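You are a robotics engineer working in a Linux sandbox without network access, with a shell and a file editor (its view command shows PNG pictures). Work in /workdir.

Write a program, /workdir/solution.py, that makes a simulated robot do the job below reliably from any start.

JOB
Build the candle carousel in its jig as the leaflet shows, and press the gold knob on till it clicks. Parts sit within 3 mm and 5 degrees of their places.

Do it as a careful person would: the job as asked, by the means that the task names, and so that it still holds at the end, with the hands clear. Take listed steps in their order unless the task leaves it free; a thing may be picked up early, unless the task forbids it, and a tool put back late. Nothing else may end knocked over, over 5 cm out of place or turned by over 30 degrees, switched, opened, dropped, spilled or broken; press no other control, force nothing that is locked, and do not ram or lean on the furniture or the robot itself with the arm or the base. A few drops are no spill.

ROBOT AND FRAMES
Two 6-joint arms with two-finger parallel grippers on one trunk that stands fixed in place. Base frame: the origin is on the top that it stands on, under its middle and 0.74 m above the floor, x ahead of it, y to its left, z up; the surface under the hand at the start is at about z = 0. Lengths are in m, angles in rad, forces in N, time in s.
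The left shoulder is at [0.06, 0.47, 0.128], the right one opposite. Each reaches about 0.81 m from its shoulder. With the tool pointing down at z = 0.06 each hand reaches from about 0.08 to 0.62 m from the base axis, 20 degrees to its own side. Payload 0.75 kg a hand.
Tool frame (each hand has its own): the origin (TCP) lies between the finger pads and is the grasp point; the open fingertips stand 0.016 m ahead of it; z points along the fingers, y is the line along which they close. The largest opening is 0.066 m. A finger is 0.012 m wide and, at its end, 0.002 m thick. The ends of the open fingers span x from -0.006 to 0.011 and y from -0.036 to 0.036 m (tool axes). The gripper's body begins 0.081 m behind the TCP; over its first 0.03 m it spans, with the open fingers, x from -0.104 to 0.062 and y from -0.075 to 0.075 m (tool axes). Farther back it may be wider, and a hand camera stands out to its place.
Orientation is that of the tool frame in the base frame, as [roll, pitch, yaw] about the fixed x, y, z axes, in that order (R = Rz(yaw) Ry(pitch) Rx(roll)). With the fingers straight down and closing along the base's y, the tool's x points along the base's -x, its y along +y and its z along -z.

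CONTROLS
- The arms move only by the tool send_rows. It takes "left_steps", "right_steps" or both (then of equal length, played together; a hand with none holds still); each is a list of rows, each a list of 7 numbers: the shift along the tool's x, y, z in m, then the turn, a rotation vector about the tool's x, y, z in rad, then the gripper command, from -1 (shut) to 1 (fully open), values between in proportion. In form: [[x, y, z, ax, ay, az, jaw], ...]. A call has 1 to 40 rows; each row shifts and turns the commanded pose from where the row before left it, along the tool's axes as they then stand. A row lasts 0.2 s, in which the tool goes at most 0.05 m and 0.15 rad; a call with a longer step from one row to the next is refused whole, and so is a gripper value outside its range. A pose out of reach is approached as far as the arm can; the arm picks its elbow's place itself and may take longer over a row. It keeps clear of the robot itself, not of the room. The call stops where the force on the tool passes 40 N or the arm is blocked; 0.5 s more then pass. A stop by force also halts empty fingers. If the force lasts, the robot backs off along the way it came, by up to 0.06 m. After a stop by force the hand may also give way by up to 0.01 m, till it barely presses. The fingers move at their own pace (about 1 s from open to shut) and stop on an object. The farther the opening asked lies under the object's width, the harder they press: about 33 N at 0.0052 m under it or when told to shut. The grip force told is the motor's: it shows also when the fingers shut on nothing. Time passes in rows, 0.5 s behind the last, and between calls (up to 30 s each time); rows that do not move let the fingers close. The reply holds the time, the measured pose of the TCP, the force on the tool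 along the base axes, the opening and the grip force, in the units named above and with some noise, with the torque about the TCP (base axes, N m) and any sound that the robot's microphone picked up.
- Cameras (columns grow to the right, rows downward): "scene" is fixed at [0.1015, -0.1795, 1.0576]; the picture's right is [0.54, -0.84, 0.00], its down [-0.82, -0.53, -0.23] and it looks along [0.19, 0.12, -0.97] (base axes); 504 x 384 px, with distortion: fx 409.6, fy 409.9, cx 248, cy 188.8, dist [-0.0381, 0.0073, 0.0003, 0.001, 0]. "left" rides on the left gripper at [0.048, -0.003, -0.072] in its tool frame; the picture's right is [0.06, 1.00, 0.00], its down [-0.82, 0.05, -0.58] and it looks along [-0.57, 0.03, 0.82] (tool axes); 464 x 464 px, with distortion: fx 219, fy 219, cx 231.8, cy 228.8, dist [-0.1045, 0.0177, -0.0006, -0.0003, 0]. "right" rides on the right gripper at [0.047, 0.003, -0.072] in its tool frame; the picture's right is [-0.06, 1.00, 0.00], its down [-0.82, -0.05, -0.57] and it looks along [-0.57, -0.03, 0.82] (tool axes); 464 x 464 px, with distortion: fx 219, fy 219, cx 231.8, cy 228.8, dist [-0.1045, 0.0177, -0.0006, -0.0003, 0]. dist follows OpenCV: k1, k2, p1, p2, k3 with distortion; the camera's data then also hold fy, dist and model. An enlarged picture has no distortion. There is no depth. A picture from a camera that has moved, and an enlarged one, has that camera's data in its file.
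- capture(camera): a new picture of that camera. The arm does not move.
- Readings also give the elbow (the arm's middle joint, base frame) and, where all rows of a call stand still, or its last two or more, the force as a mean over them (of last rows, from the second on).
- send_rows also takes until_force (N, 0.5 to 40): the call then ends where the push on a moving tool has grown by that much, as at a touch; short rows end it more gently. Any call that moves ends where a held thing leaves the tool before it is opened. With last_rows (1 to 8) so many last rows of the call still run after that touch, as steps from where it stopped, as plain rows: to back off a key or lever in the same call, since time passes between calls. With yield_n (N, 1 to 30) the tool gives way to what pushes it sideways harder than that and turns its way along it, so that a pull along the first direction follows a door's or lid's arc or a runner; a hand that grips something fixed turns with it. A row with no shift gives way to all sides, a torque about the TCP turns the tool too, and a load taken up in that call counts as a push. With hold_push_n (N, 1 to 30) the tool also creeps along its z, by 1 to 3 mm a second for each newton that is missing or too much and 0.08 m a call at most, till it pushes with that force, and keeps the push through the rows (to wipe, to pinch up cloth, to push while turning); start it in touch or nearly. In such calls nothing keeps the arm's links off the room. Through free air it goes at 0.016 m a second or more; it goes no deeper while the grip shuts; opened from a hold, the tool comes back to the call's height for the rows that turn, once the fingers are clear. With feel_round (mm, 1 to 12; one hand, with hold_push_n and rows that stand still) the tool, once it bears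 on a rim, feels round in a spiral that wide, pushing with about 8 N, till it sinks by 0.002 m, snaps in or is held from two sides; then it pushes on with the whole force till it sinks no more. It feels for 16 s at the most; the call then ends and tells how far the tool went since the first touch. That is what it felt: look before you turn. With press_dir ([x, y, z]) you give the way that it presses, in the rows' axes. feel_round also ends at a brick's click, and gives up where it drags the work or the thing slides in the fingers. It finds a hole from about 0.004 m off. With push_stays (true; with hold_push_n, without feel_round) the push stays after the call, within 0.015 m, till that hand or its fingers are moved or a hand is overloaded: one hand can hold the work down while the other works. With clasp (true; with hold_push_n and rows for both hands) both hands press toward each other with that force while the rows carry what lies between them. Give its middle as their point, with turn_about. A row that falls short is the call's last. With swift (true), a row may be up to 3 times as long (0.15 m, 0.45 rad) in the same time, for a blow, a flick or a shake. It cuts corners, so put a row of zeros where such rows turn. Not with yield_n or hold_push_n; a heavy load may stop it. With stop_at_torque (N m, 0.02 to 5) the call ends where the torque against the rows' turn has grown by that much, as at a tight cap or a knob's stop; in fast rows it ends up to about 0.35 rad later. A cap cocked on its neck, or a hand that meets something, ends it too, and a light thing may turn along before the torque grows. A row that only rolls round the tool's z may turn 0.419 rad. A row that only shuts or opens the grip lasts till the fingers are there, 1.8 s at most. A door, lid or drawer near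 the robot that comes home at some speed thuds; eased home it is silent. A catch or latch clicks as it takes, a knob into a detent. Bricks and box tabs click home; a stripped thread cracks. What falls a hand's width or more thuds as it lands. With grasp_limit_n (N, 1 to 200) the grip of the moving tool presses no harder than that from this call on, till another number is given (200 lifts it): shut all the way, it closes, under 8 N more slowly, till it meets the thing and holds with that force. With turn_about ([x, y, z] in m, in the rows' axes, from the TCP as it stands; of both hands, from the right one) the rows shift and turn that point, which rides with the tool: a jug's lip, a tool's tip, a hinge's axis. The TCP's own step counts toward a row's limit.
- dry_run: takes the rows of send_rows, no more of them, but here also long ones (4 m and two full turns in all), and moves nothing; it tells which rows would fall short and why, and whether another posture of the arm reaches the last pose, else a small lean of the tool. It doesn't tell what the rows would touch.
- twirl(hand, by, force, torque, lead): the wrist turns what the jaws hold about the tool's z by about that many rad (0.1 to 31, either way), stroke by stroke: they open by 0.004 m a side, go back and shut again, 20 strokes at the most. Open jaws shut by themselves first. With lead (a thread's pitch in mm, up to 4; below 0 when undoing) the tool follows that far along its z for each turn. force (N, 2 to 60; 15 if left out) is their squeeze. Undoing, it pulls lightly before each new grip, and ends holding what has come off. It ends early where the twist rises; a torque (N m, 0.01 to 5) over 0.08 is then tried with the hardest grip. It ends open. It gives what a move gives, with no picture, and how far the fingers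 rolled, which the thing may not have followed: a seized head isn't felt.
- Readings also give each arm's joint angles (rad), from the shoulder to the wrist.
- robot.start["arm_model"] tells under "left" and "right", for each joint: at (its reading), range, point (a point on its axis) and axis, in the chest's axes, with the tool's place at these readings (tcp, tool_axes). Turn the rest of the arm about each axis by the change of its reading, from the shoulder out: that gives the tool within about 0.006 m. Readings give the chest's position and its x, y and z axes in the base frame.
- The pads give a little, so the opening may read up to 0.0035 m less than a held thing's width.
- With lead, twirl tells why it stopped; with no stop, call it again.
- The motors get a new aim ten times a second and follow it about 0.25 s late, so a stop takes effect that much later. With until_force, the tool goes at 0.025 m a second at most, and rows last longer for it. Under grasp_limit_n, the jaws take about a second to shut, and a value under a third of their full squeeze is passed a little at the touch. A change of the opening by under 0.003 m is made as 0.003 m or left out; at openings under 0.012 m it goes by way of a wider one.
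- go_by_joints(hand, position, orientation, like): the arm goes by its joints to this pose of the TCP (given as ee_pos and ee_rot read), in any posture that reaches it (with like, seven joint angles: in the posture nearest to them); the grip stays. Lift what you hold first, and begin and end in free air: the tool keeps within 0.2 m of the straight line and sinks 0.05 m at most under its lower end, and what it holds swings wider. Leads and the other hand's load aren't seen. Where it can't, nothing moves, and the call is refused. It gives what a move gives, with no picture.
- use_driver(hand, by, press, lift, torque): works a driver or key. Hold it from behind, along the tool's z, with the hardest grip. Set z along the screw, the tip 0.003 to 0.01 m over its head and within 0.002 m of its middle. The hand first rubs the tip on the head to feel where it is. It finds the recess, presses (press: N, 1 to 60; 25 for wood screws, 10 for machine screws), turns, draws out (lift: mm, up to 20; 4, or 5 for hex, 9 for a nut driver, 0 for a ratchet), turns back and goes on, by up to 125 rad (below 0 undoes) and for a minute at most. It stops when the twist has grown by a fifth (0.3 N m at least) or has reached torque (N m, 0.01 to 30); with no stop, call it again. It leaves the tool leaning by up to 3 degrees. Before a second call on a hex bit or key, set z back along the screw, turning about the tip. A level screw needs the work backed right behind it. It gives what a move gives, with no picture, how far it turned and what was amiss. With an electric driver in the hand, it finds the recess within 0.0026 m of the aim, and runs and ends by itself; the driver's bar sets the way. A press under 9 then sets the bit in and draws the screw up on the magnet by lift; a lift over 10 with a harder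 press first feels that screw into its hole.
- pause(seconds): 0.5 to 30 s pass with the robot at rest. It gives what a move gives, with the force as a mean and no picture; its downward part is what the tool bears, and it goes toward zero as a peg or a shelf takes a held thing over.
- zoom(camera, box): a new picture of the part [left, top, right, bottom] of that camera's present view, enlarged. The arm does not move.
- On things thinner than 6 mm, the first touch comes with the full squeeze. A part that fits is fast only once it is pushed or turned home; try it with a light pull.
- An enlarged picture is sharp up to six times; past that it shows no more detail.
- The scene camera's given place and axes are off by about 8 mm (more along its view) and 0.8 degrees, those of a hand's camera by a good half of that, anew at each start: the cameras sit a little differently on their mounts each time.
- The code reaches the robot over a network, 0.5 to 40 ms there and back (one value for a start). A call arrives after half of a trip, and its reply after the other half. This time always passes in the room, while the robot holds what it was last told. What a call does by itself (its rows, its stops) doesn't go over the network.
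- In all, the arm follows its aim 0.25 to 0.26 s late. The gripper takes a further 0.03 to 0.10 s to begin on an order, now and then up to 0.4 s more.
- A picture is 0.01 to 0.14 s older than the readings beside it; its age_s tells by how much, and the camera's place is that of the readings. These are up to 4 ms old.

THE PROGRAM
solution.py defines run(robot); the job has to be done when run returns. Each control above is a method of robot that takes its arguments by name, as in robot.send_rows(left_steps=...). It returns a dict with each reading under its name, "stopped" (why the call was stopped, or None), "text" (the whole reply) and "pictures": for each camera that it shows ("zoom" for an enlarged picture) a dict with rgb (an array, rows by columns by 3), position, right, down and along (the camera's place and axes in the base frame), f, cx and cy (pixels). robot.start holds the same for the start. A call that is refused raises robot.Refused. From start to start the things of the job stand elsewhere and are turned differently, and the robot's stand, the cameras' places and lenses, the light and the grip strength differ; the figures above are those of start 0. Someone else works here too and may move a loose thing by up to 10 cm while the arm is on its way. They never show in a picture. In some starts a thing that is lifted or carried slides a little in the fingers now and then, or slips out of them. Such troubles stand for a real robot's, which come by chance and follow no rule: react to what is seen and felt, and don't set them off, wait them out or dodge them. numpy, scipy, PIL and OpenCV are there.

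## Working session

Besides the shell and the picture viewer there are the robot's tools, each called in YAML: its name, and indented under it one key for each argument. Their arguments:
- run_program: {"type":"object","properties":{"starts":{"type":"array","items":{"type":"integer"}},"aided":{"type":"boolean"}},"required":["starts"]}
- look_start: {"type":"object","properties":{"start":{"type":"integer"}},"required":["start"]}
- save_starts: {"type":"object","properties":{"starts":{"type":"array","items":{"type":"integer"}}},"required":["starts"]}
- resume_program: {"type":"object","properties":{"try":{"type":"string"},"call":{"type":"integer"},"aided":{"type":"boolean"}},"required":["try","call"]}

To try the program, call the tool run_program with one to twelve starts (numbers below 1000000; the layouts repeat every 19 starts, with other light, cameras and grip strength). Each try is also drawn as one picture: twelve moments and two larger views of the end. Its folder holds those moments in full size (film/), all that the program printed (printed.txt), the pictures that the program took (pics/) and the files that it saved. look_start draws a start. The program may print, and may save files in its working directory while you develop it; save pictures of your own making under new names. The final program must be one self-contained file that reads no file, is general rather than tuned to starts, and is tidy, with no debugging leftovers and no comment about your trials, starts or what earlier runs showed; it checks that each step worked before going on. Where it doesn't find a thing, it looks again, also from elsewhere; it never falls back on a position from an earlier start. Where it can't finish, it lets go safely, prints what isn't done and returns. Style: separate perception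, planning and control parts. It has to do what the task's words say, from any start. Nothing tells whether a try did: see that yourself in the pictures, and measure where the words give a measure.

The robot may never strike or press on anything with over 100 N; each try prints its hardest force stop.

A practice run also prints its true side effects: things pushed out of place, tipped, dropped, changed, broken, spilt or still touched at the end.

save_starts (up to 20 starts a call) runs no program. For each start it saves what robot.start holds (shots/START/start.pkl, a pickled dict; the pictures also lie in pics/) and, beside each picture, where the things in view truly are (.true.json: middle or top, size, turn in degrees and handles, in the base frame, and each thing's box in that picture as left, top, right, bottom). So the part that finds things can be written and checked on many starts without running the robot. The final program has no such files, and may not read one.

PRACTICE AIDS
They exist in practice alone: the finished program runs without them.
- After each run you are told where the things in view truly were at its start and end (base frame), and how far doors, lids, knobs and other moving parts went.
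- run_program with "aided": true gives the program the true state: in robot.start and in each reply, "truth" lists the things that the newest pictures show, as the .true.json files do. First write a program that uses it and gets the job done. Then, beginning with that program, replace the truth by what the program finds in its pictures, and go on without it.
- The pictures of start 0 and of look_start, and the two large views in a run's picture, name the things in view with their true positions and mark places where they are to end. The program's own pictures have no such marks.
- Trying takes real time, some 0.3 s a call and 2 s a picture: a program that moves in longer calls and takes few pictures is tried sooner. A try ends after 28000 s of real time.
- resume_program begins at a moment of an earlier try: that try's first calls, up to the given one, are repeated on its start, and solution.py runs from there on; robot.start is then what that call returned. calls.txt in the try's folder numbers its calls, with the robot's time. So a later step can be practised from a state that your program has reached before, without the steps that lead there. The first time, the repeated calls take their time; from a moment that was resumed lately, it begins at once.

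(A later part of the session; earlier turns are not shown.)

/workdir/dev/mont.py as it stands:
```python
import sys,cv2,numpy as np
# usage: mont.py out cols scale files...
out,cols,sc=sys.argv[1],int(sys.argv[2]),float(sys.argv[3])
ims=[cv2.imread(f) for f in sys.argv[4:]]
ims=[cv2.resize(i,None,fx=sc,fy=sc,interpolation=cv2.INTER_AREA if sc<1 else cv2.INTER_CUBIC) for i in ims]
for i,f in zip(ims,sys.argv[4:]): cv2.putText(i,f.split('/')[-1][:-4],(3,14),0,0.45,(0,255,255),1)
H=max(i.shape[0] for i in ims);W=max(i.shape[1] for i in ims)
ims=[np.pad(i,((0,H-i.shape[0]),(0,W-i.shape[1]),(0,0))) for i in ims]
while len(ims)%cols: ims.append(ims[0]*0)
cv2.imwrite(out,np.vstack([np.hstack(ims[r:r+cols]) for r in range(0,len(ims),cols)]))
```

```bash
cd /workdir; head -70 runs/005_start18/printed.txt | cut -c1-220; ls runs/005_start18 runs/005_start18/pics
```

```text
/workdir/runs/005_start18 ['.link', 'solution.py', 'printed.txt', 'pics'] ['Refused', 'start']
[0 0 0 0 0 0] t 0.8 d [ 0.1 -0.1 -0.1] [3.129, -0.009, 3.136] [0.953, 0.527, 0.0, 0.85, 0.0, 1.78, 0.948] [1.8, -3.1, 1.8] [] 0.57
t: 0.8
left_ee_pos: [0.3457, 0.0673, 0.2154]
left_ee_rot: [3.129, -0.009, 3.136]
left_ft_force: [1.8, -3.1, 1.8]
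left_mean force: [1.95, -2.7, 1.4]
left_torque: [0.11, 0.09, -0.02]
left_grip_width: 0.066
left_grasp_force: 0.1
left_joint angles: [0.953, 0.527, 0.0, 0.85, 0.0, 1.78, 0.948]
left_elbow: [0.177, 0.305, 0.3571]
right_ee_pos: [0.4159, -0.4148, 0.2665]
right_ee_rot: [-3.136, -0.014, -3.142]
right_ft_force: [0.1, 0.4, 1.0]
right_mean force: [0.23, -0.08, 0.36]
right_torque: [-0.01, 0.09, 0.04]
right_grip_width: 0.066
right_grasp_force: 0.0
right_joint angles: [0.155, 0.021, 0.0, 1.419, -0.003, 1.717, 0.154]
right_elbow: [0.125, -0.46, 0.4271]
left joints allow a turn about the tool's z of: [4.014, -2.094]
chest position: [-0.0, 0.0002, 0.128]
chest axes: [[1.0, 0.0, 0.0], [0.0, 1.0, 0.0], [0.0, 0.0, 1.0]]
dict_keys(['stopped', 'text', 't', 'left_ee_pos', 'left_ee_rot', 'left_ft_force', 'left_mean force', 'left_torque', 'left_grip_width', 'left_grasp_force', 'left_joint angles', 'left_elbow', 'right_ee_pos', 'right_ee_rot'
[0 0 0 0 0 0] t 1.5 d [ 0.1 -0.1 -0.1] [3.129, -0.009, 3.136] [0.953, 0.527, 0.0, 0.85, 0.0, 1.78, 0.948] [2.8, -2.6, 1.7] [] 0.33
[ 0.    0.   -0.04  0.    0.    0.  ] t 2.4 d [-0.5  0.7 42. ] [3.136, -0.003, 3.135] [0.955, 0.59, 0.0, 0.595, 0.0, 1.963, 0.946] [-4.5, 6.3, -4.1] [] 0.4
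[0 0 0 0 0 0] t 3.1 d [-0.2  0.6 42.9] [3.136, -0.003, 3.135] [0.955, 0.593, 0.0, 0.585, 0.0, 1.97, 0.946] [-5.1, 6.9, -4.5] [] 0.41
t: 6.7
left_ee_pos: [0.3456, 0.0679, 0.2584]
left_ee_rot: [3.136, -0.003, 3.135]
left_ft_force: [-3.4, 5.6, -3.7]
left_mean force: [-4.28, 6.2, -4.01]
left_torque: [-0.12, -0.02, 0.01]
left_grip_width: 0.066
left_grasp_force: 0.0
left_joint angles: [0.953, 0.595, 0.0, 0.583, 0.0, 1.97, 0.946]
left_elbow: [0.1859, 0.2929, 0.343]
right_ee_pos: [0.416, -0.4148, 0.2665]
right_ee_rot: [-3.136, -0.014, -3.142]
right_ft_force: [0.2, 0.7, 1.2]
right_mean force: [0.46, 0.12, 0.49]
right_torque: [0.01, 0.07, 0.01]
right_grip_width: 0.066
right_grasp_force: 0.1
right_joint angles: [0.155, 0.021, 0.0, 1.419, -0.003, 1.717, 0.154]
right_elbow: [0.125, -0.46, 0.4271]
chest position: [-0.0, 0.0002, 0.128]
chest axes: [[1.0, 0.0, 0.0], [0.0, 1.0, 0.0], [0.0, 0.0, 1.0]]
[0.0015 0.     0.     0.     0.     0.    ] t 7.4 d [ 0.   0.5 42.9] [3.136, -0.003, 3.135] [0.953, 0.595, 0.0, 0.583, 0.0, 1.97, 0.946] [-1.8, 1.6, 0.1] [] 0.62
[0.0015 0.     0.     0.     0.     0.    ] t 8.2 d [-1.1  0.4 40.9] [3.131, -0.007, 3.136] [0.955, 0.593, 0.0, 0.592, 0.0, 1.969, 0.949] [2.4, -2.4, 2.0] [] 0.47
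[0.0015 0.     0.     0.     0.     0.    ] t 9.0 d [-2.1 -0.4 40.7] [3.131, -0.007, 3.136] [0.958, 0.593, 0.0, 0.592, 0.0, 1.969, 0.951] [1.0, -1.7, 1.3] [] 0.41
[0.0015 0.     0.     0.     0.     0.    ] t 9.8 d [-4.2 -0.5 36.7] [3.121, -0.014, 3.136] [0.962, 0.593, 0.0, 0.607, 0.0, 1.967, 0.955] [5.2, -6.4, 4.1] [] 0.4
[0.0015 0.     0.     0.     0.     0.    ] t 10.5 d [-4.7 -0.7 34.3] [3.117, -0.018, 3.136] [0.963, 0.593, 0.0, 0.618, 0.0, 1.962, 0.956] [6.2, -7.7, 5.0] [] 0.32
[0.0015 0.     0.     0.     0.     0.    ] t 11.2 d [-5.3 -1.3 34.2] [3.117, -0.018, 3.136] [0.965, 0.592, 0.0, 0.618, 0.0, 1.962, 0.958] [5.6, -6.7, 4.0] [] 0.43
[-0.0015  0.      0.      0.      0.      0.    ] t 12.0 d [-5.4 -1.3 34.3] [3.117, -0.018, 3.136] [0.965, 0.592, 0.0, 0.618, 0.0, 1.962, 0.958] [3.4, -3.9, 2.1] [] 0.33
[-0.0015  0.      0.      0.      0.      0.    ] t 12.7 d [-5.4 -1.3 34.4] [3.117, -0.016, 3.136] [0.965, 0.592, 0.0, 0.618, 0.0, 1.962, 0.958] [3.3, -4.4, 2.1] [] 0.63
[-0.0015  0.      0.      0.      0.      0.    ] t 13.4 d [-4.8 -1.6 36.5] [3.122, -0.012, 3.135] [0.963, 0.592, 0.0, 0.611, 0.0, 1.963, 0.956] [-2.2, 3.6, -4.1] [] 0.44
[-0.0015  0.      0.      0.      0.      0.    ] t 14.2 d [-3.8 -0.8 37.9] [3.124, -0.01, 3.136] [0.962, 0.592, 0.0, 0.604, 0.0, 1.965, 0.955] [-3.4, 4.1, -4.1] [] 0.38
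[-0.0015  0.      0.      0.      0.      0.    ] t 14.9 d [-3.5 -0.7 42.4] [3.131, -0.007, 3.134] [0.96, 0.593, 0.0, 0.588, 0.0, 1.974, 0.953] [-4.2, 4.1, -3.5] [] 0.49
[-0.0015  0.      0.      0.      0.      0.    ] t 15.6 d [-1.7 -0.7 43.2] [3.133, -0.005, 3.136] [0.958, 0.602, 0.0, 0.571, 0.0, 1.981, 0.951] [-4.8, 6.5, -4.5] [] 0.48
[0.     0.0015 0.     0.     0.     0.    ] t 16.3 d [-0.9  0.2 43.2] [3.133, -0.005, 3.136] [0.955, 0.602, 0.0, 0.569, 0.0, 1.983, 0.948] [2.3, -2.7, 2.9] [] 0.47
[0.     0.0015 0.     0.     0.     0.    ] t 17.1 d [-1.1  0.4 39.7] [3.124, -0.011, 3.137] [0.955, 0.602, 0.0, 0.583, 0.0, 1.977, 0.948] [3.6, -4.7, 3.3] [] 0.55
[0.     0.0015 0.     0.     0.     0.    ] t 17.8 d [-0.2  1.3 35. ] [3.117, -0.017, 3.137] [0.953, 0.6, 0.0, 0.6, 0.0, 1.97, 0.946] [5.2, -8.4, 3.8] [] 0.64
[0.     0.0015 0.     0.     0.     0.    ] t 18.5 d [ 0.5  2.5 33.2] [3.114, -0.019, 3.136] [0.949, 0.595, 0.0, 0.62, 0.0, 1.962, 0.944] [6.5, -9.0, 5.1] [] 0.41
[0.     0.0015 0.     0.     0.     0.    ] t 19.2 d [-0.2  3.5 32.3] [3.114, -0.019, 3.136] [0.949, 0.586, 0.0, 0.635, 0.0, 1.955, 0.942] [5.4, -9.7, 5.4] [] 0.4
[0.     0.0015 0.     0.     0.     0.    ] t 20.0 d [ 0.4  5.4 32.7] [3.114, -0.019, 3.136] [0.946, 0.579, 0.0, 0.648, 0.0, 1.95, 0.941] [6.3, -9.4, 4.0] [] 0.27
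[ 0.     -0.0015  0.      0.      0.      0.    ] t 20.7 d [ 0.6  5.5 32.3] [3.114, -0.019, 3.136] [0.946, 0.578, 0.0, 0.651, 0.0, 1.948, 0.939] [0.5, -2.9, 0.3] [] 0.27
[ 0.     -0.0015  0.      0.      0.      0.    ] t 21.4 d [ 0.9  5.  34.6] [3.119, -0.016, 3.137] [0.946, 0.578, 0.0, 0.642, 0.0, 1.95, 0.939] [-2.1, 1.6, -3.3] [] 0.28
[ 0.     -0.0015  0.      0.      0.      0.    ] t 22.2 d [ 0.6  5.4 38.2] [3.124, -0.012, 3.136] [0.946, 0.578, 0.0, 0.628, 0.0, 1.957, 0.941] [-2.1, 3.6, -3.1] [] 0.28
runs/005_start18:
calls.txt
film
film.png
pics
printed.txt
solution.py

runs/005_start18/pics:
000_left.json
000_left.png
000_right.json
000_right.png
000_scene.json
000_scene.png
049_left.json
049_left.png
050_zoom.json
050_zoom.png
```

```bash
cd /workdir; cat > dev/kin0.py <<'E'
import numpy as np, pickle
from scipy.spatial.transform import Rotation as Ro
def Rx(a): c,s=np.cos(a),np.sin(a); return np.array([[1,0,0],[0,c,-s],[0,s,c]])
def Ry(a): c,s=np.cos(a),np.sin(a); return np.array([[c,0,s],[0,1,0],[-s,0,c]])
def Rz(a): c,s=np.cos(a),np.sin(a); return np.array([[c,-s,0],[s,c,0],[0,0,1]])
R0=np.array([[0,0,1],[0,1,0],[-1,0,0.]])
L1=np.hypot(.3,.05955);A0=np.arctan2(.3,.05955);L2=.3;L3=.1997
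SH={'left':np.array([.06,.47,.128]),'right':np.array([.06,-.47,.128])}
SG={'left':np.array([-1,1,1,-1,1,-1]),'right':np.ones(6)}
def T(R,p): M=np.eye(4);M[:3,:3]=R;M[:3,3]=p;return M
def fk(h,q):
    H=Rz(q[0]); e=SH[h]+H@Ry(q[1]-A0)@[L1,0,0]; F=H@Ry(q[1]+q[2]-np.pi/2); w=e+F[:,0]*L2
    R=F@Rx(q[3])@Ry(q[4])@Rx(q[5])@R0
    return T(R,w+R[:,2]*L3)
def ik(h,M):
    w=M[:3,3]-M[:3,2]*L3-SH[h]; q0=np.arctan2(w[1],w[0]); r=np.hypot(w[0],w[1]); d=np.linalg.norm(w)
    if d>L1+L2-1e-4: return None
    a=np.arctan2(w[2],r)+np.arccos((L1*L1+d*d-L2*L2)/(2*L1*d))
    b=np.arctan2(w[2]-L1*np.sin(a),r-L1*np.cos(a))
    q1=A0-a;q2=np.pi/2-b-q1
    W=(Rz(q0)@Ry(-b)).T@M[:3,:3]@R0.T
    return np.array([q0,q1,q2,np.arctan2(W[1,0],-W[2,0]),np.arccos(W[0,0]),np.arctan2(W[0,1],W[0,2])])
def pose(r,h): return T(Ro.from_euler('xyz',r[h+'_ee_rot']).as_matrix(),r[h+'_ee_pos'])
def qread(r,h): return np.array(r[h+'_joint angles'])[[0,1,3,4,5,6]]*SG[h]
def tool(p,head,tilt,roll=0):
    return T(Rz(np.radians(head))@Ry(np.radians(90-tilt))@Rx(np.radians(roll))@R0,p)
def step(A,B,g):
    D=np.linalg.inv(A)@B
    return [*D[:3,3],*Ro.from_matrix(D[:3,:3]).as_rotvec(),g]
class Arm:
    def __init__(s,robot,h,log):
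        s.r=robot;s.h=h;s.log=log;s.last=robot.start;s.C=pose(robot.start,h);s.q=ik(h,s.C);s.g=1
    def rec(s,r,tag):
        s.last=r; s.log.append(dict(tag=tag,h=s.h,qc=s.q.copy(),r={k:v for k,v in r.items() if k!='pictures'}))
        if r['stopped']: print('STOP',r['stopped'])
        return r
    def sync(s,M):
        r=s.r.go_by_joints(hand=s.h,position=list(M[:3,3]),orientation=list(Ro.from_matrix(M[:3,:3]).as_euler('xyz')))
        s.C=M;s.q=ik(s.h,M);return s.rec(r,'sync')
    def goq(s,q,n=None,hold=0,tag='',**k):
        if n is None:
            B=fk(s.h,q); n=int(max(np.abs(q-s.q).max()/.06,np.linalg.norm(B[:3,3]-s.C[:3,3])/.025))+1
        rows=[];q0=s.q
        for i in range(n):
            B=fk(s.h,q0+(q-q0)*(i+1)/n);rows.append([float(x) for x in step(s.C,B,s.g)]);s.C=B
        rows+=[[0]*6+[s.g]]*hold
        s.q=q.copy()
        for i in range(0,len(rows),40): r=s.r.send_rows(**{s.h+'_steps':rows[i:i+40]},**k)
        return s.rec(r,tag)
    def go(s,M,**k): return s.goq(ik(s.h,M),**k)
    def pic(s,box=None,cam=None):
        cam=cam or s.h
        r=s.r.zoom(camera=cam,box=box) if box else s.r.capture(camera=cam)
        p=list(r['pictures'].values())[0]
        s.log.append(dict(tag='pic',h=cam,qc=s.q.copy(),r=s.last,pic=p,box=box)); return p
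E
cat > dev/t1.py <<'E'
import sys; sys.path.insert(0,'dev')
from kin0 import *
np.set_printoptions(precision=4,suppress=True,linewidth=200)
for i in [0,4,15]:
    s=pickle.load(open(f'shots/{i}/start.pkl','rb'))
    for h in SH:
        q=np.array(s['arm_model'][h]['at'])[[0,1,3,4,5,6]]*SG[h]
        M=fk(h,q); print(h,M[:3,3]-pose(s,h)[:3,3],M[:3,3]-s['arm_model'][h]['tcp']-s['chest position'],ik(h,pose(s,h))-q)
        p=s['pictures'][h]; C=np.linalg.inv(pose(s,h))@T(np.c_[p['right'],p['down'],p['along']],p['position']); print(C[:3].T.ravel(),p['f'],p['cx'],p['cy'],p['dist'])
E
python3 dev/t1.py
cat > solution.py <<'E'
import sys; sys.path.insert(0,'/workdir/dev')
from kin0 import *
def run(robot):
    log=[]
    L=Arm(robot,'left',log);R=Arm(robot,'right',log)
    L.sync(tool([.33,.12,.26],-50,20)); R.sync(tool([.38,-.36,.27],10,10))
    L.go(tool([.28,.30,.24],-40,30))
    rng=np.random.default_rng(0)
    # joint play
    R.go(tool([.33,-.13,.12],50,45),hold=2); R.pic()
    q0=R.q.copy()
    for k in range(3):
        for a in [.004,.008,.012,.016,.02,.024,.02,.012,.006,0,-.006,-.012,-.016,-.02,-.024,-.012,0][:17 if k<1 else 0]:
            R.goq(q0+a*np.array([1,1,-1,1,1,1]),n=1,tag='play')
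            if a in(.024,-.024,0,.012,-.012): R.pic()
    for k in range(12):
        R.goq(q0+rng.normal(size=6)*.02,n=2,tag='rnd'); R.pic()
    for hd,ti,z,x,y in [(50,45,.08,.33,-.13),(50,20,.12,.33,-.13),(50,0,.15,.35,-.11),(10,30,.15,.33,-.13),(90,30,.15,.33,-.13),(90,45,.15,.33,-.16),(0,45,.15,.30,-.13),(50,45,.22,.29,-.18),(110,20,.15,.33,-.13),(-10,10,.12,.35,-.13),(50,30,.22,.33,-.13),(50,55,.12,.28,-.19)]:
        R.go(tool([x,y,z],hd,ti),hold=2,tag='view'); R.pic(); R.pic([77,10,387,320])
    for g in (0,-.55,-1):
        R.g=g; R.goq(R.q,n=6); R.pic(); R.pic([155,140,309,294])
    R.g=1
    R.go(tool([.30,-.2,.3],60,55))
    for hd,ti,ro in [(0,0,0),(-45,0,0),(-90,0,0),(-135,0,0),(-45,45,0),(-90,45,0),(0,45,0)]:
        L.go(tool([.30,.17,.24],hd,ti,ro),hold=2); R.pic([155,155,309,309]); L.pic()
    pickle.dump(log,open('log.pkl','wb'))
E
```

```text
left [-0.0001  0.     -0.0001] [-0.0001 -0.0001  0.0003] [-0.0001  0.0002 -0.0007  0.0004  0.0003 -0.0011]
[ 0.0601  0.9983  0.0001 -0.8154  0.049  -0.5767 -0.5756  0.0347  0.817   0.0474 -0.0031 -0.0716] 219.0 231.8 228.8 [-0.1045  0.0177 -0.0006 -0.0003  0.    ]
right [-0.0001 -0.0001  0.    ] [-0.0001 -0.0001  0.0002] [ 0.0001 -0.0011  0.0014 -0.0003 -0.0023  0.0018]
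[-0.0582  0.9983  0.0009 -0.8164 -0.0471 -0.5755 -0.5744 -0.0343  0.8178  0.0486  0.0025 -0.0716] 219.0 231.8 228.8 [-0.1045  0.0177 -0.0006 -0.0003  0.    ]Traceback (most recent call last):
  File "/workdir/dev/t1.py", line 8, in <module>
    M=fk(h,q); print(h,M[:3,3]-pose(s,h)[:3,3],M[:3,3]-s['arm_model'][h]['tcp']-s['chest position'],ik(h,pose(s,h))-q)
                                                                                                    ~~~~~~~~~~~~~~~^~
TypeError: unsupported operand type(s) for -: 'NoneType' and 'float'
```

run_program:
  starts: [18]

```text
start 18: the program ran to its end; ended at 171 s after 126 calls; force stops 0; side effects: none; picture: runs/006_start18/film.png
truly, at the start (base frame, m): spindle turntable middle [0.19, 0.122, 0.089], turned -90.0 degrees; snowman figure middle [0.162, -0.126, 0.028], turned -138.0 degrees; snowman figure middle [0.272, 0.214, 0.028], turned 151.0 degrees; snowman figure middle [0.167, -0.06, 0.028], turned 91.0 degrees; taper candle middle [0.46, -0.272, 0.038], turned -90.0 degrees; taper candle middle [0.46, -0.327, 0.038], turned -90.0 degrees; taper candle middle [0.46, -0.382, 0.038], turned -90.0 degrees; taper candle middle [0.46, -0.437, 0.038], turned -90.0 degrees; turned pillar middle [0.385, 0.093, 0.082], turned -90.0 degrees; turned pillar middle [0.385, 0.027, 0.082], turned -90.0 degrees; bridge bar middle [0.498, -0.019, 0.013], turned 113.0 degrees; fan wheel middle [0.186, -0.333, 0.013], turned -176.0 degrees; spindle knob middle [0.526, -0.214, 0.018], turned 91.0 degrees; carousel base middle [0.33, -0.13, 0.024], turned -90.0 degrees; ball knob middle [0.352, 0.335, 0.01], turned 0.0 degrees; ball knob middle [0.296, 0.335, 0.01], turned 0.0 degrees
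truly, at the end (base frame, m): spindle turntable middle [0.19, 0.122, 0.089], turned -90.0 degrees; snowman figure middle [0.162, -0.126, 0.028], turned -138.0 degrees; snowman figure middle [0.272, 0.214, 0.028], turned 151.0 degrees; snowman figure middle [0.167, -0.06, 0.028], turned 91.0 degrees; taper candle middle [0.46, -0.327, 0.038], turned -90.0 degrees; taper candle middle [0.46, -0.382, 0.038], turned -90.0 degrees; taper candle middle [0.46, -0.437, 0.038], turned -90.0 degrees; turned pillar middle [0.385, 0.093, 0.082], turned -90.0 degrees; turned pillar middle [0.385, 0.027, 0.082], turned -90.0 degrees; bridge bar middle [0.498, -0.019, 0.013], turned 113.0 degrees; fan wheel middle [0.186, -0.333, 0.013], turned -176.0 degrees; spindle knob middle [0.526, -0.214, 0.018], turned 91.0 degrees; ball knob middle [0.296, 0.335, 0.01], turned 0.0 degrees; ball knob middle [0.352, 0.335, 0.01], turned 0.0 degrees; ball knob middle [0.24, 0.335, 0.01], turned 0.0 degrees; carousel base middle [0.33, -0.13, 0.024], turned -90.0 degrees
```

```bash
cd /workdir; cat > dev/t2.py <<'E'
import sys; sys.path.insert(0,'dev')
from kin0 import *
import cv2
np.set_printoptions(precision=1,suppress=True,linewidth=200)
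log=pickle.load(open('runs/006_start18/log.pkl','rb'))
q0=None
for e in log:
    if e['tag']=='pic' or e['h']=='left': continue
    q=ik(e['h'],pose(e['r'],e['h']))
    if e['tag']=='play' and q0 is None: q0=qp
    qp=e['qc']
    print(e['tag'],'dc',(e['qc']-q0)*1e3 if e['tag'] in('play','rnd') else '','q-qc',(q-e['qc'])*1e3,e['r']['right_ft_force'],e['r']['right_grip_width'])
pics=[e for e in log if e['tag']=='pic']; print(len(pics))
for i,e in enumerate(pics): cv2.imwrite(f'out/p{i:02d}.png',e['pic']['rgb'][...,::-1])
E
python3 dev/t2.py; python3 dev/mont.py out/m.png 4 1 out/p{19,20,21,23,25,27,33,43,44,46,48,49}.png
```

```text
sync dc  q-qc [-3.7 22.4 -2.3  3.2  4.3 -3.4] [4.5, 1.2, 3.0] 0.066
 dc  q-qc [  4.9   3.9   1.3 -35.7   8.7  42.2] [0.1, 1.1, 1.4] 0.066
play dc [ 4.  4. -4.  4.  4.  4.] q-qc [  3.5   3.    6.  -43.2  -1.1  48.7] [1.2, -0.1, 1.8] 0.066
play dc [ 8.  8. -8.  8.  8.  8.] q-qc [ -0.    3.4   9.9  17.9   4.3 -21.4] [-1.3, -2.9, 0.5] 0.066
play dc [ 12.  12. -12.  12.  12.  12.] q-qc [-2.5  3.  12.7  1.5  0.3 -6.3] [-1.9, -2.3, -0.4] 0.066
play dc [ 16.  16. -16.  16.  16.  16.] q-qc [ -2.2   2.6  15.8 -12.6   1.    5.2] [-2.8, -4.2, 0.3] 0.066
play dc [ 20.  20. -20.  20.  20.  20.] q-qc [ -4.9   3.   13.4  21.1   3.3 -24.3] [-1.6, -3.2, -1.3] 0.066
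play dc [ 24.  24. -24.  24.  24.  24.] q-qc [-3.  -0.3 17.7  7.8 -1.8 -7.5] [-1.4, -2.4, 0.4] 0.066
play dc [ 20.  20. -20.  20.  20.  20.] q-qc [  1.2   5.   12.   26.5   4.3 -25.1] [-2.8, -2.4, -0.3] 0.066
play dc [ 12.  12. -12.  12.  12.  12.] q-qc [  4.9  12.2   4.4 -13.6   2.8  17.7] [1.4, 2.1, -0.1] 0.066
play dc [ 6.  6. -6.  6.  6.  6.] q-qc [ 4.2 18.9 -0.5 -1.7  7.   5.8] [2.7, 3.1, -0.8] 0.066
play dc [0. 0. 0. 0. 0. 0.] q-qc [ 3.  24.4  1.4 -0.4  0.7  0.4] [3.5, 3.8, -0.2] 0.066
play dc [-6. -6.  6. -6. -6. -6.] q-qc [  5.1  23.8   0.8 -26.4   1.8  31.5] [3.6, 3.5, -0.4] 0.066
play dc [-12. -12.  12. -12. -12. -12.] q-qc [ 4.3 22.3 -4.  -2.3  9.3  6.1] [4.3, 3.4, -1.5] 0.066
play dc [-16. -16.  16. -16. -16. -16.] q-qc [ 3.5 24.1 -4.5 -0.7 11.8  5.4] [2.2, 3.4, 0.3] 0.066
play dc [-20. -20.  20. -20. -20. -20.] q-qc [  3.8  21.1  -1.2 -13.4   8.6  15.5] [2.6, 4.2, 0.5] 0.066
play dc [-24. -24.  24. -24. -24. -24.] q-qc [  4.9  19.1   1.4 -22.2   8.7  21.7] [2.9, 3.4, -0.3] 0.066
play dc [-12. -12.  12. -12. -12. -12.] q-qc [-5.   6.5 15.6  5.4  5.1 -6.6] [-0.9, -1.2, -0.4] 0.066
play dc [0. 0. 0. 0. 0. 0.] q-qc [-2.7 -0.8 14.8  6.9  7.3 -9.8] [-3.0, -3.5, -0.1] 0.066
rnd dc [  2.5  -2.6  12.8   2.1 -10.7   7.2] q-qc [-3.   2.6  1.7 -6.1 13.8  2.5] [-0.4, -0.5, 1.7] 0.066
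rnd dc [ 26.1  18.9 -14.1 -25.3 -12.5   0.8] q-qc [ -6.4   0.8  16.5  21.6   5.5 -21.9] [-1.4, -2.5, 0.7] 0.066
rnd dc [-46.5  -4.4 -24.9 -14.6 -10.9  -6.3] q-qc [ 1.1 21.  16.3 -2.5  3.5  4.8] [0.3, 0.2, -2.3] 0.066
rnd dc [  8.2  20.9  -2.6  27.3 -13.3   7. ] q-qc [  0.1   3.7  -3.9 -14.6   8.6  12.9] [0.4, 0.0, 1.0] 0.066
rnd dc [ 18.1   1.9 -14.9 -18.4  -9.2   4.4] q-qc [-3.5 20.5 11.5  4.7  2.8 -1.4] [1.6, 1.1, -2.0] 0.066
rnd dc [-20.2  -4.2  -3.2  10.8   4.3   7.1] q-qc [  4.9  17.4   3.2 -13.9  -0.1  16.3] [3.3, 4.0, -2.0] 0.066
rnd dc [-13.1  -2.6  15.7  29.9 -25.2  30.3] q-qc [ -2.4  15.4   2.3  10.6   3.3 -13.1] [2.9, 3.4, -0.8] 0.066
rnd dc [26.9 15.6  5.3 -6.3 29.2 39.2] q-qc [-2.3 -1.5 13.5  4.3  0.6  0. ] [-0.2, -2.4, -0.1] 0.066
rnd dc [ 36.   26.3   7.1 -24.2  -0.1  13.1] q-qc [ -5.3  -0.5  11.5  17.2   8.4 -13.4] [-2.0, -2.3, 1.0] 0.066
rnd dc [-25.8   7.9   8.6  13.9 -23.7 -13.2] q-qc [  3.8  15.4  10.3 -18.7   7.9  22.1] [2.2, 2.7, -1.4] 0.066
rnd dc [ -8.7 -23.4  34.8  -9.9   6.6  -5.2] q-qc [ -1.9  20.    2.4 -10.   -1.2  12.8] [3.3, 3.5, -2.3] 0.066
rnd dc [ 31.7  26.4  12.7 -44.1   1.   13.7] q-qc [  0.9  -2.1  19.  -25.7   4.7  30.6] [-1.9, -3.4, 0.6] 0.066
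view dc  q-qc [  4.4   2.3  -3.9  76.8   9.4 -75. ] [-0.5, 1.7, 1.8] 0.066
view dc  q-qc [ 3.9  3.8 13.8 -3.   3.6  5.9] [-3.6, -3.2, -0.7] 0.066
view dc  q-qc [ 5.3 -0.9 19.5 -3.3 -6.6  5.8] [-3.6, -4.6, -2.3] 0.066
view dc  q-qc [-1.2 23.2  0.3  7.4  6.  -5.1] [2.4, 5.3, 0.3] 0.066
view dc  q-qc [ 6.5 21.5  4.4 -8.1  3.1 10.1] [1.9, 2.4, -0.6] 0.066
view dc  q-qc [  8.5  17.8   0.9 -12.3  -2.4  13.4] [4.1, 2.2, -1.7] 0.066
view dc  q-qc [ 0.8  2.1 15.   6.5  1.  -2.9] [-0.3, -3.2, -0.5] 0.066
view dc  q-qc [ 8.3 15.6 -2.1 -9.2 11.4 14.2] [2.1, 4.0, 1.1] 0.066
view dc  q-qc [ 2.   5.5 12.9 -1.9  3.2  3.7] [-4.7, -2.6, -1.8] 0.066
view dc  q-qc [-0.5  4.1 15.6  2.8 -2.  -4.4] [-3.3, -4.4, -0.7] 0.066
view dc  q-qc [ 8.  20.6  5.  -8.3  4.4  7.3] [3.5, 4.5, 1.8] 0.066
view dc  q-qc [ 10.5  16.8  -0.6 107.7   3.  -97.6] [1.0, 3.9, -0.9] 0.066
 dc  q-qc [ 10.3  16.2  -0.   85.4   1.5 -79.2] [1.0, 3.2, -0.9] 0.033
 dc  q-qc [ 10.2  16.5   1.1  64.3   1.8 -58.1] [0.8, 2.7, -0.7] 0.015
 dc  q-qc [  9.4  15.8   2.6  51.4   2.  -49.9] [1.7, 2.8, -1.7] 0.0
 dc  q-qc [ 15.9   9.6  21.3 -31.9  -9.7  31.7] [-0.6, 1.3, -2.3] 0.0655
65
```

View /workdir/out/m.png

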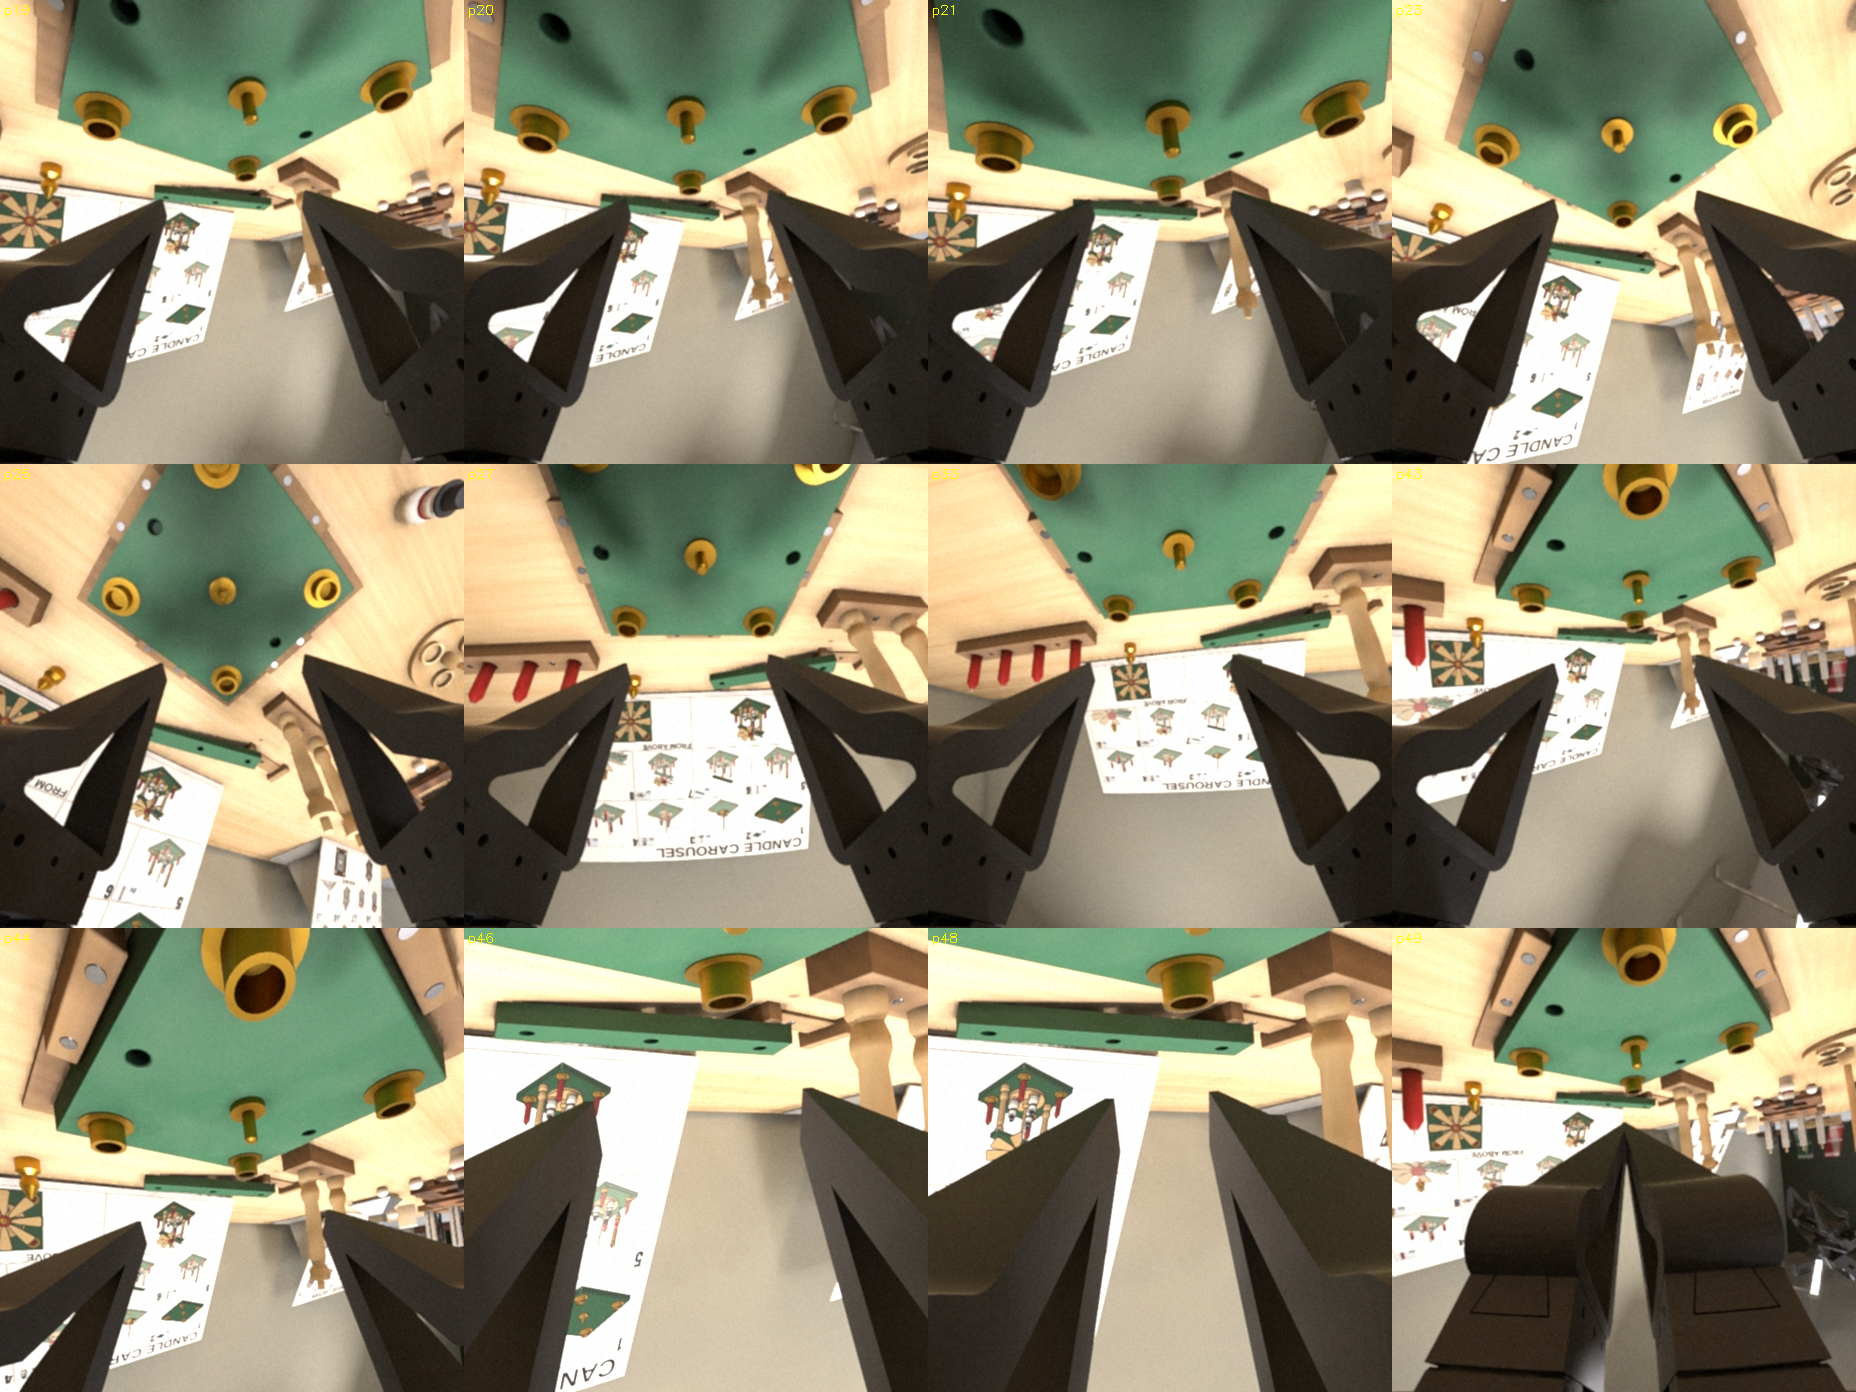

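```bash
cd /workdir; python3 dev/mont.py out/m.png 4 1 out/p{51,53,55,57,59,61,63,56}.png
```

```text
(no output)
```

View /workdir/out/m.png

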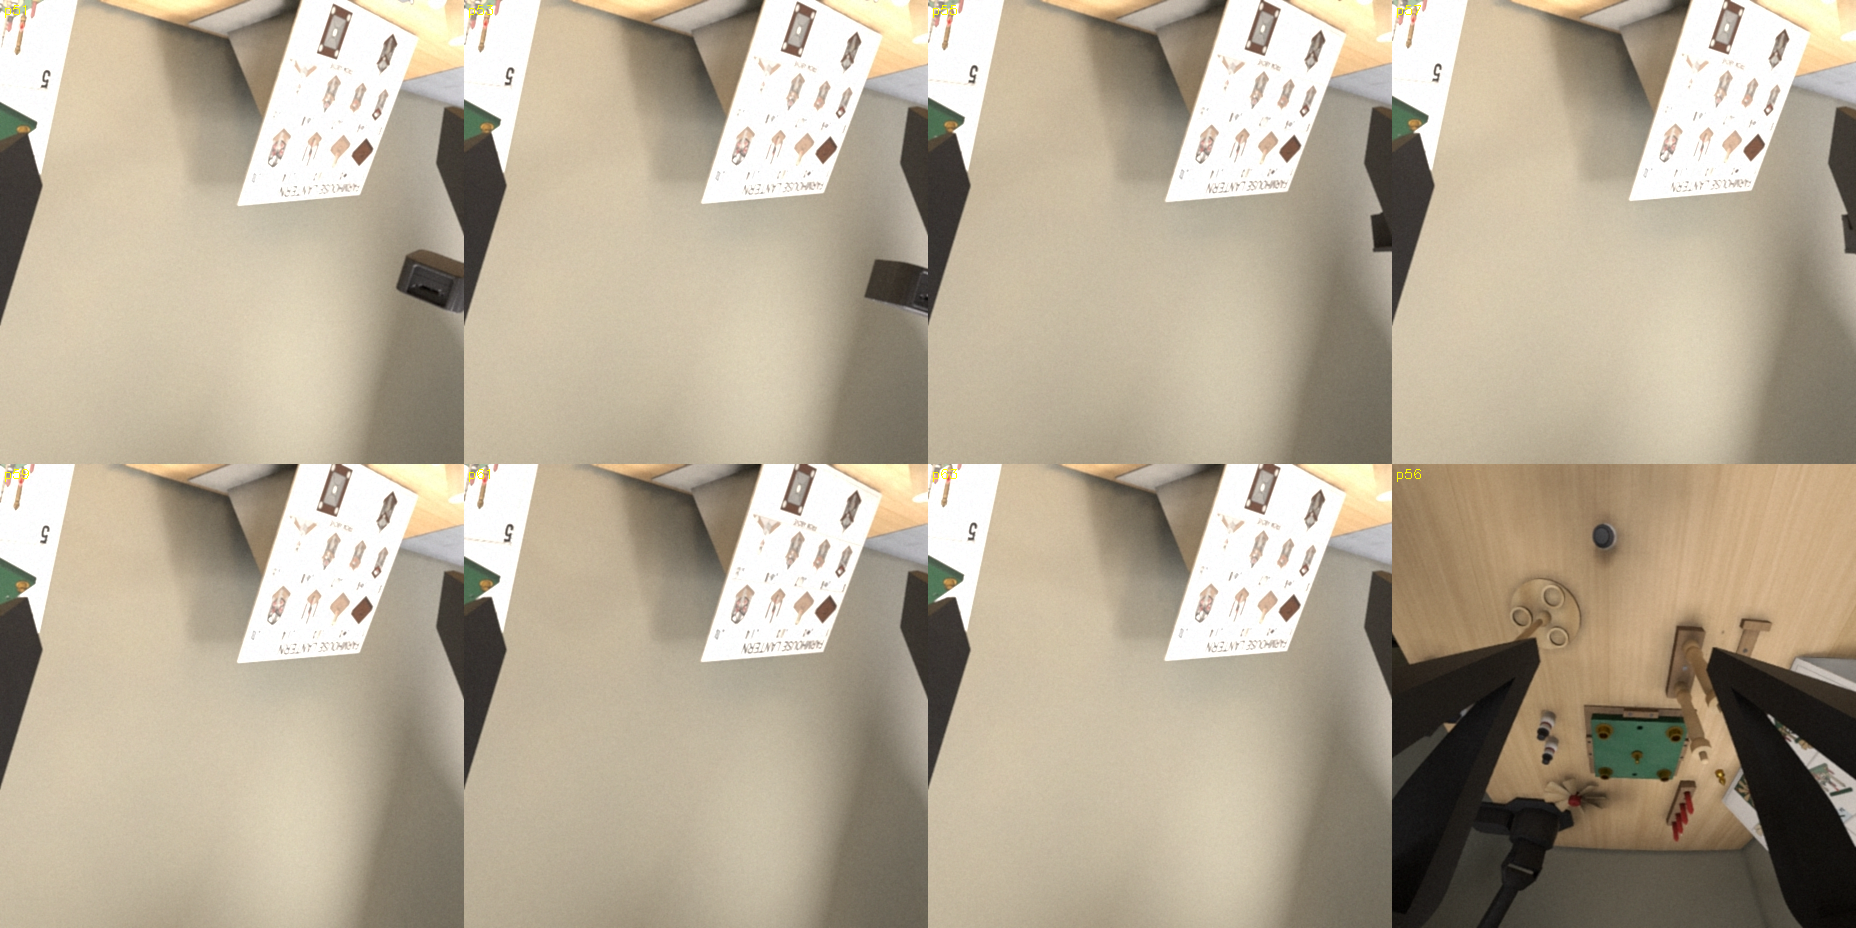

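```bash
cd /workdir; cat >> dev/kin0.py <<'E'
def camT(p): return T(np.c_[p['right'],p['down'],p['along']],p['position'])
def proj(p,X):
    d=np.array(X)-p['position']; z=d@p['along']
    x,y=d@p['right']/z,d@p['down']/z
    k=p.get('dist',[0,0]); r2=x*x+y*y; s=1+k[0]*r2+k[1]*r2*r2
    return p['f']*x*s+p['cx'],p.get('fy',p['f'])*y*s+p['cy'],z
def boxat(p,X,half):
    u,v,z=proj(p,X);H,W=p['rgb'].shape[:2]
    h=min(max(half/z*p['f'],H/12),H/2-1);w=h*W/H
    u=np.clip(u,w,W-w);v=np.clip(v,h,H-h)
    return [int(u-w),int(v-h),int(u+w),int(v+h)]
E
cat > solution.py <<'E'
import sys; sys.path.insert(0,'/workdir/dev')
from kin0 import *
def run(robot):
    log=[]
    L=Arm(robot,'left',log);R=Arm(robot,'right',log)
    L.sync(tool([.33,.1,.28],-50,20)); R.sync(tool([.36,-.3,.27],10,10))
    L.go(tool([.15,.15,.33],-70,20)); L.go(tool([.1,.25,.4],-80,20))
    sc=robot.start['pictures']['scene']
    for hd,g in [(0,1),(90,1),(90,-.4),(45,-.4)]:
        R.g=g
        R.go(tool([.36,-.2,.2],hd,0),hold=5); R.pic(boxat(sc,[.36,-.2,.29],.125),cam='scene')
    R.pic(cam='scene')
    R.g=1
    # close views
    def view(A,X,hd,ti,back,up,half):
        d=np.array([np.cos(np.radians(hd)),np.sin(np.radians(hd)),0])
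        M=tool(np.array(X)-d*back+[0,0,up],hd,ti)
        M2=M.copy();M2[2,3]=.25
        A.go(M2);A.go(M,hold=2);p=A.pic()
        for hf in half: A.pic(boxat(p,X,hf))
        A.go(M2)
    view(R,[.474,-.167,.018],20,30,.03,.075,[.03])
    view(R,[.467,-.1,.028],20,30,.03,.075,[.04])
    view(R,[.46,-.272,.04],20,35,.04,.05,[.05])
    view(R,[.24,-.344,.015],35,0,.0,.07,[.04,.1])
    view(R,[.24,-.344,.015],20,30,.0,.07,[.04])
    view(R,[.252,.064,.02],70,30,.1,.09,[.06])
    view(R,[.385,.027,.08],60,50,.13,.1,[.1])
    R.go(tool([.36,-.3,.27],10,10))
    L.go(tool([.25,.3,.3],-30,20))
    view(L,[.254,.272,.028],-45,30,.02,.06,[.04])
    view(L,[.452,.202,.006],-30,10,.0,.12,[.1])
    pickle.dump(log,open('log.pkl','wb'))
E
cat > dev/dump.py <<'E'
import sys,pickle,cv2,glob,os
for f in glob.glob('out/p*.png'): os.remove(f)
log=pickle.load(open(sys.argv[1]+'/log.pkl','rb'))
pics=[e for e in log if e['tag']=='pic']; print(len(pics))
for i,e in enumerate(pics): cv2.imwrite(f'out/p{i:02d}.png',e['pic']['rgb'][...,::-1])
E
```

```text
(no output)
```

run_program:
  starts: [11]

```text
start 11: the program ran to its end; ended at 99 s after 61 calls; force stops 0; side effects: none; picture: runs/007_start11/film.png
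truly, at the start (base frame, m): spindle turntable middle [0.252, 0.064, 0.089], turned -67.0 degrees; snowman figure middle [0.254, 0.272, 0.028], turned -9.0 degrees; snowman figure middle [0.467, -0.1, 0.028], turned -96.0 degrees; taper candle middle [0.46, -0.272, 0.038], turned -90.0 degrees; taper candle middle [0.46, -0.327, 0.038], turned -90.0 degrees; taper candle middle [0.46, -0.382, 0.038], turned -90.0 degrees; taper candle middle [0.46, -0.437, 0.038], turned -90.0 degrees; turned pillar middle [0.385, 0.093, 0.082], turned -90.0 degrees; turned pillar middle [0.385, 0.027, 0.082], turned -90.0 degrees; bridge bar middle [0.452, 0.202, 0.006], turned 151.0 degrees; fan wheel middle [0.24, -0.344, 0.013], turned -1.0 degrees; spindle knob middle [0.474, -0.167, 0.018], turned 110.0 degrees; carousel base middle [0.33, -0.13, 0.024], turned -90.0 degrees; ball knob middle [0.352, 0.335, 0.01], turned 0.0 degrees; carousel leaflet middle [0.679, -0.13, 0.133], turned -90.0 degrees; ball knob middle [0.296, 0.335, 0.01], turned 0.0 degrees
truly, at the end (base frame, m): spindle turntable middle [0.252, 0.064, 0.089], turned -67.0 degrees; snowman figure middle [0.053, 0.169, 0.028], turned -94.0 degrees; snowman figure middle [0.254, 0.272, 0.028], turned -9.0 degrees; snowman figure middle [0.467, -0.1, 0.028], turned -96.0 degrees; taper candle middle [0.46, -0.272, 0.038], turned -90.0 degrees; taper candle middle [0.46, -0.327, 0.038], turned -90.0 degrees; taper candle middle [0.46, -0.382, 0.038], turned -90.0 degrees; taper candle middle [0.46, -0.437, 0.038], turned -90.0 degrees; turned pillar middle [0.385, 0.093, 0.082], turned -90.0 degrees; turned pillar middle [0.385, 0.027, 0.082], turned -90.0 degrees; bridge bar middle [0.452, 0.202,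 0.006], turned 151.0 degrees; fan wheel middle [0.24, -0.344, 0.013], turned -1.0 degrees; spindle knob middle [0.474, -0.167, 0.018], turned 110.0 degrees; ball knob middle [0.408, 0.335, 0.01], turned 0.0 degrees; ball knob middle [0.352, 0.335, 0.01], turned 0.0 degrees; carousel base middle [0.33, -0.13, 0.024], turned -90.0 degrees
```

```bash
cd /workdir; python3 dev/dump.py runs/007_start11; python3 dev/mont.py out/m.png 4 1 out/p{00,01,02,03,06,08,10,12,15,17,19,21}.png
```

```text
24
```

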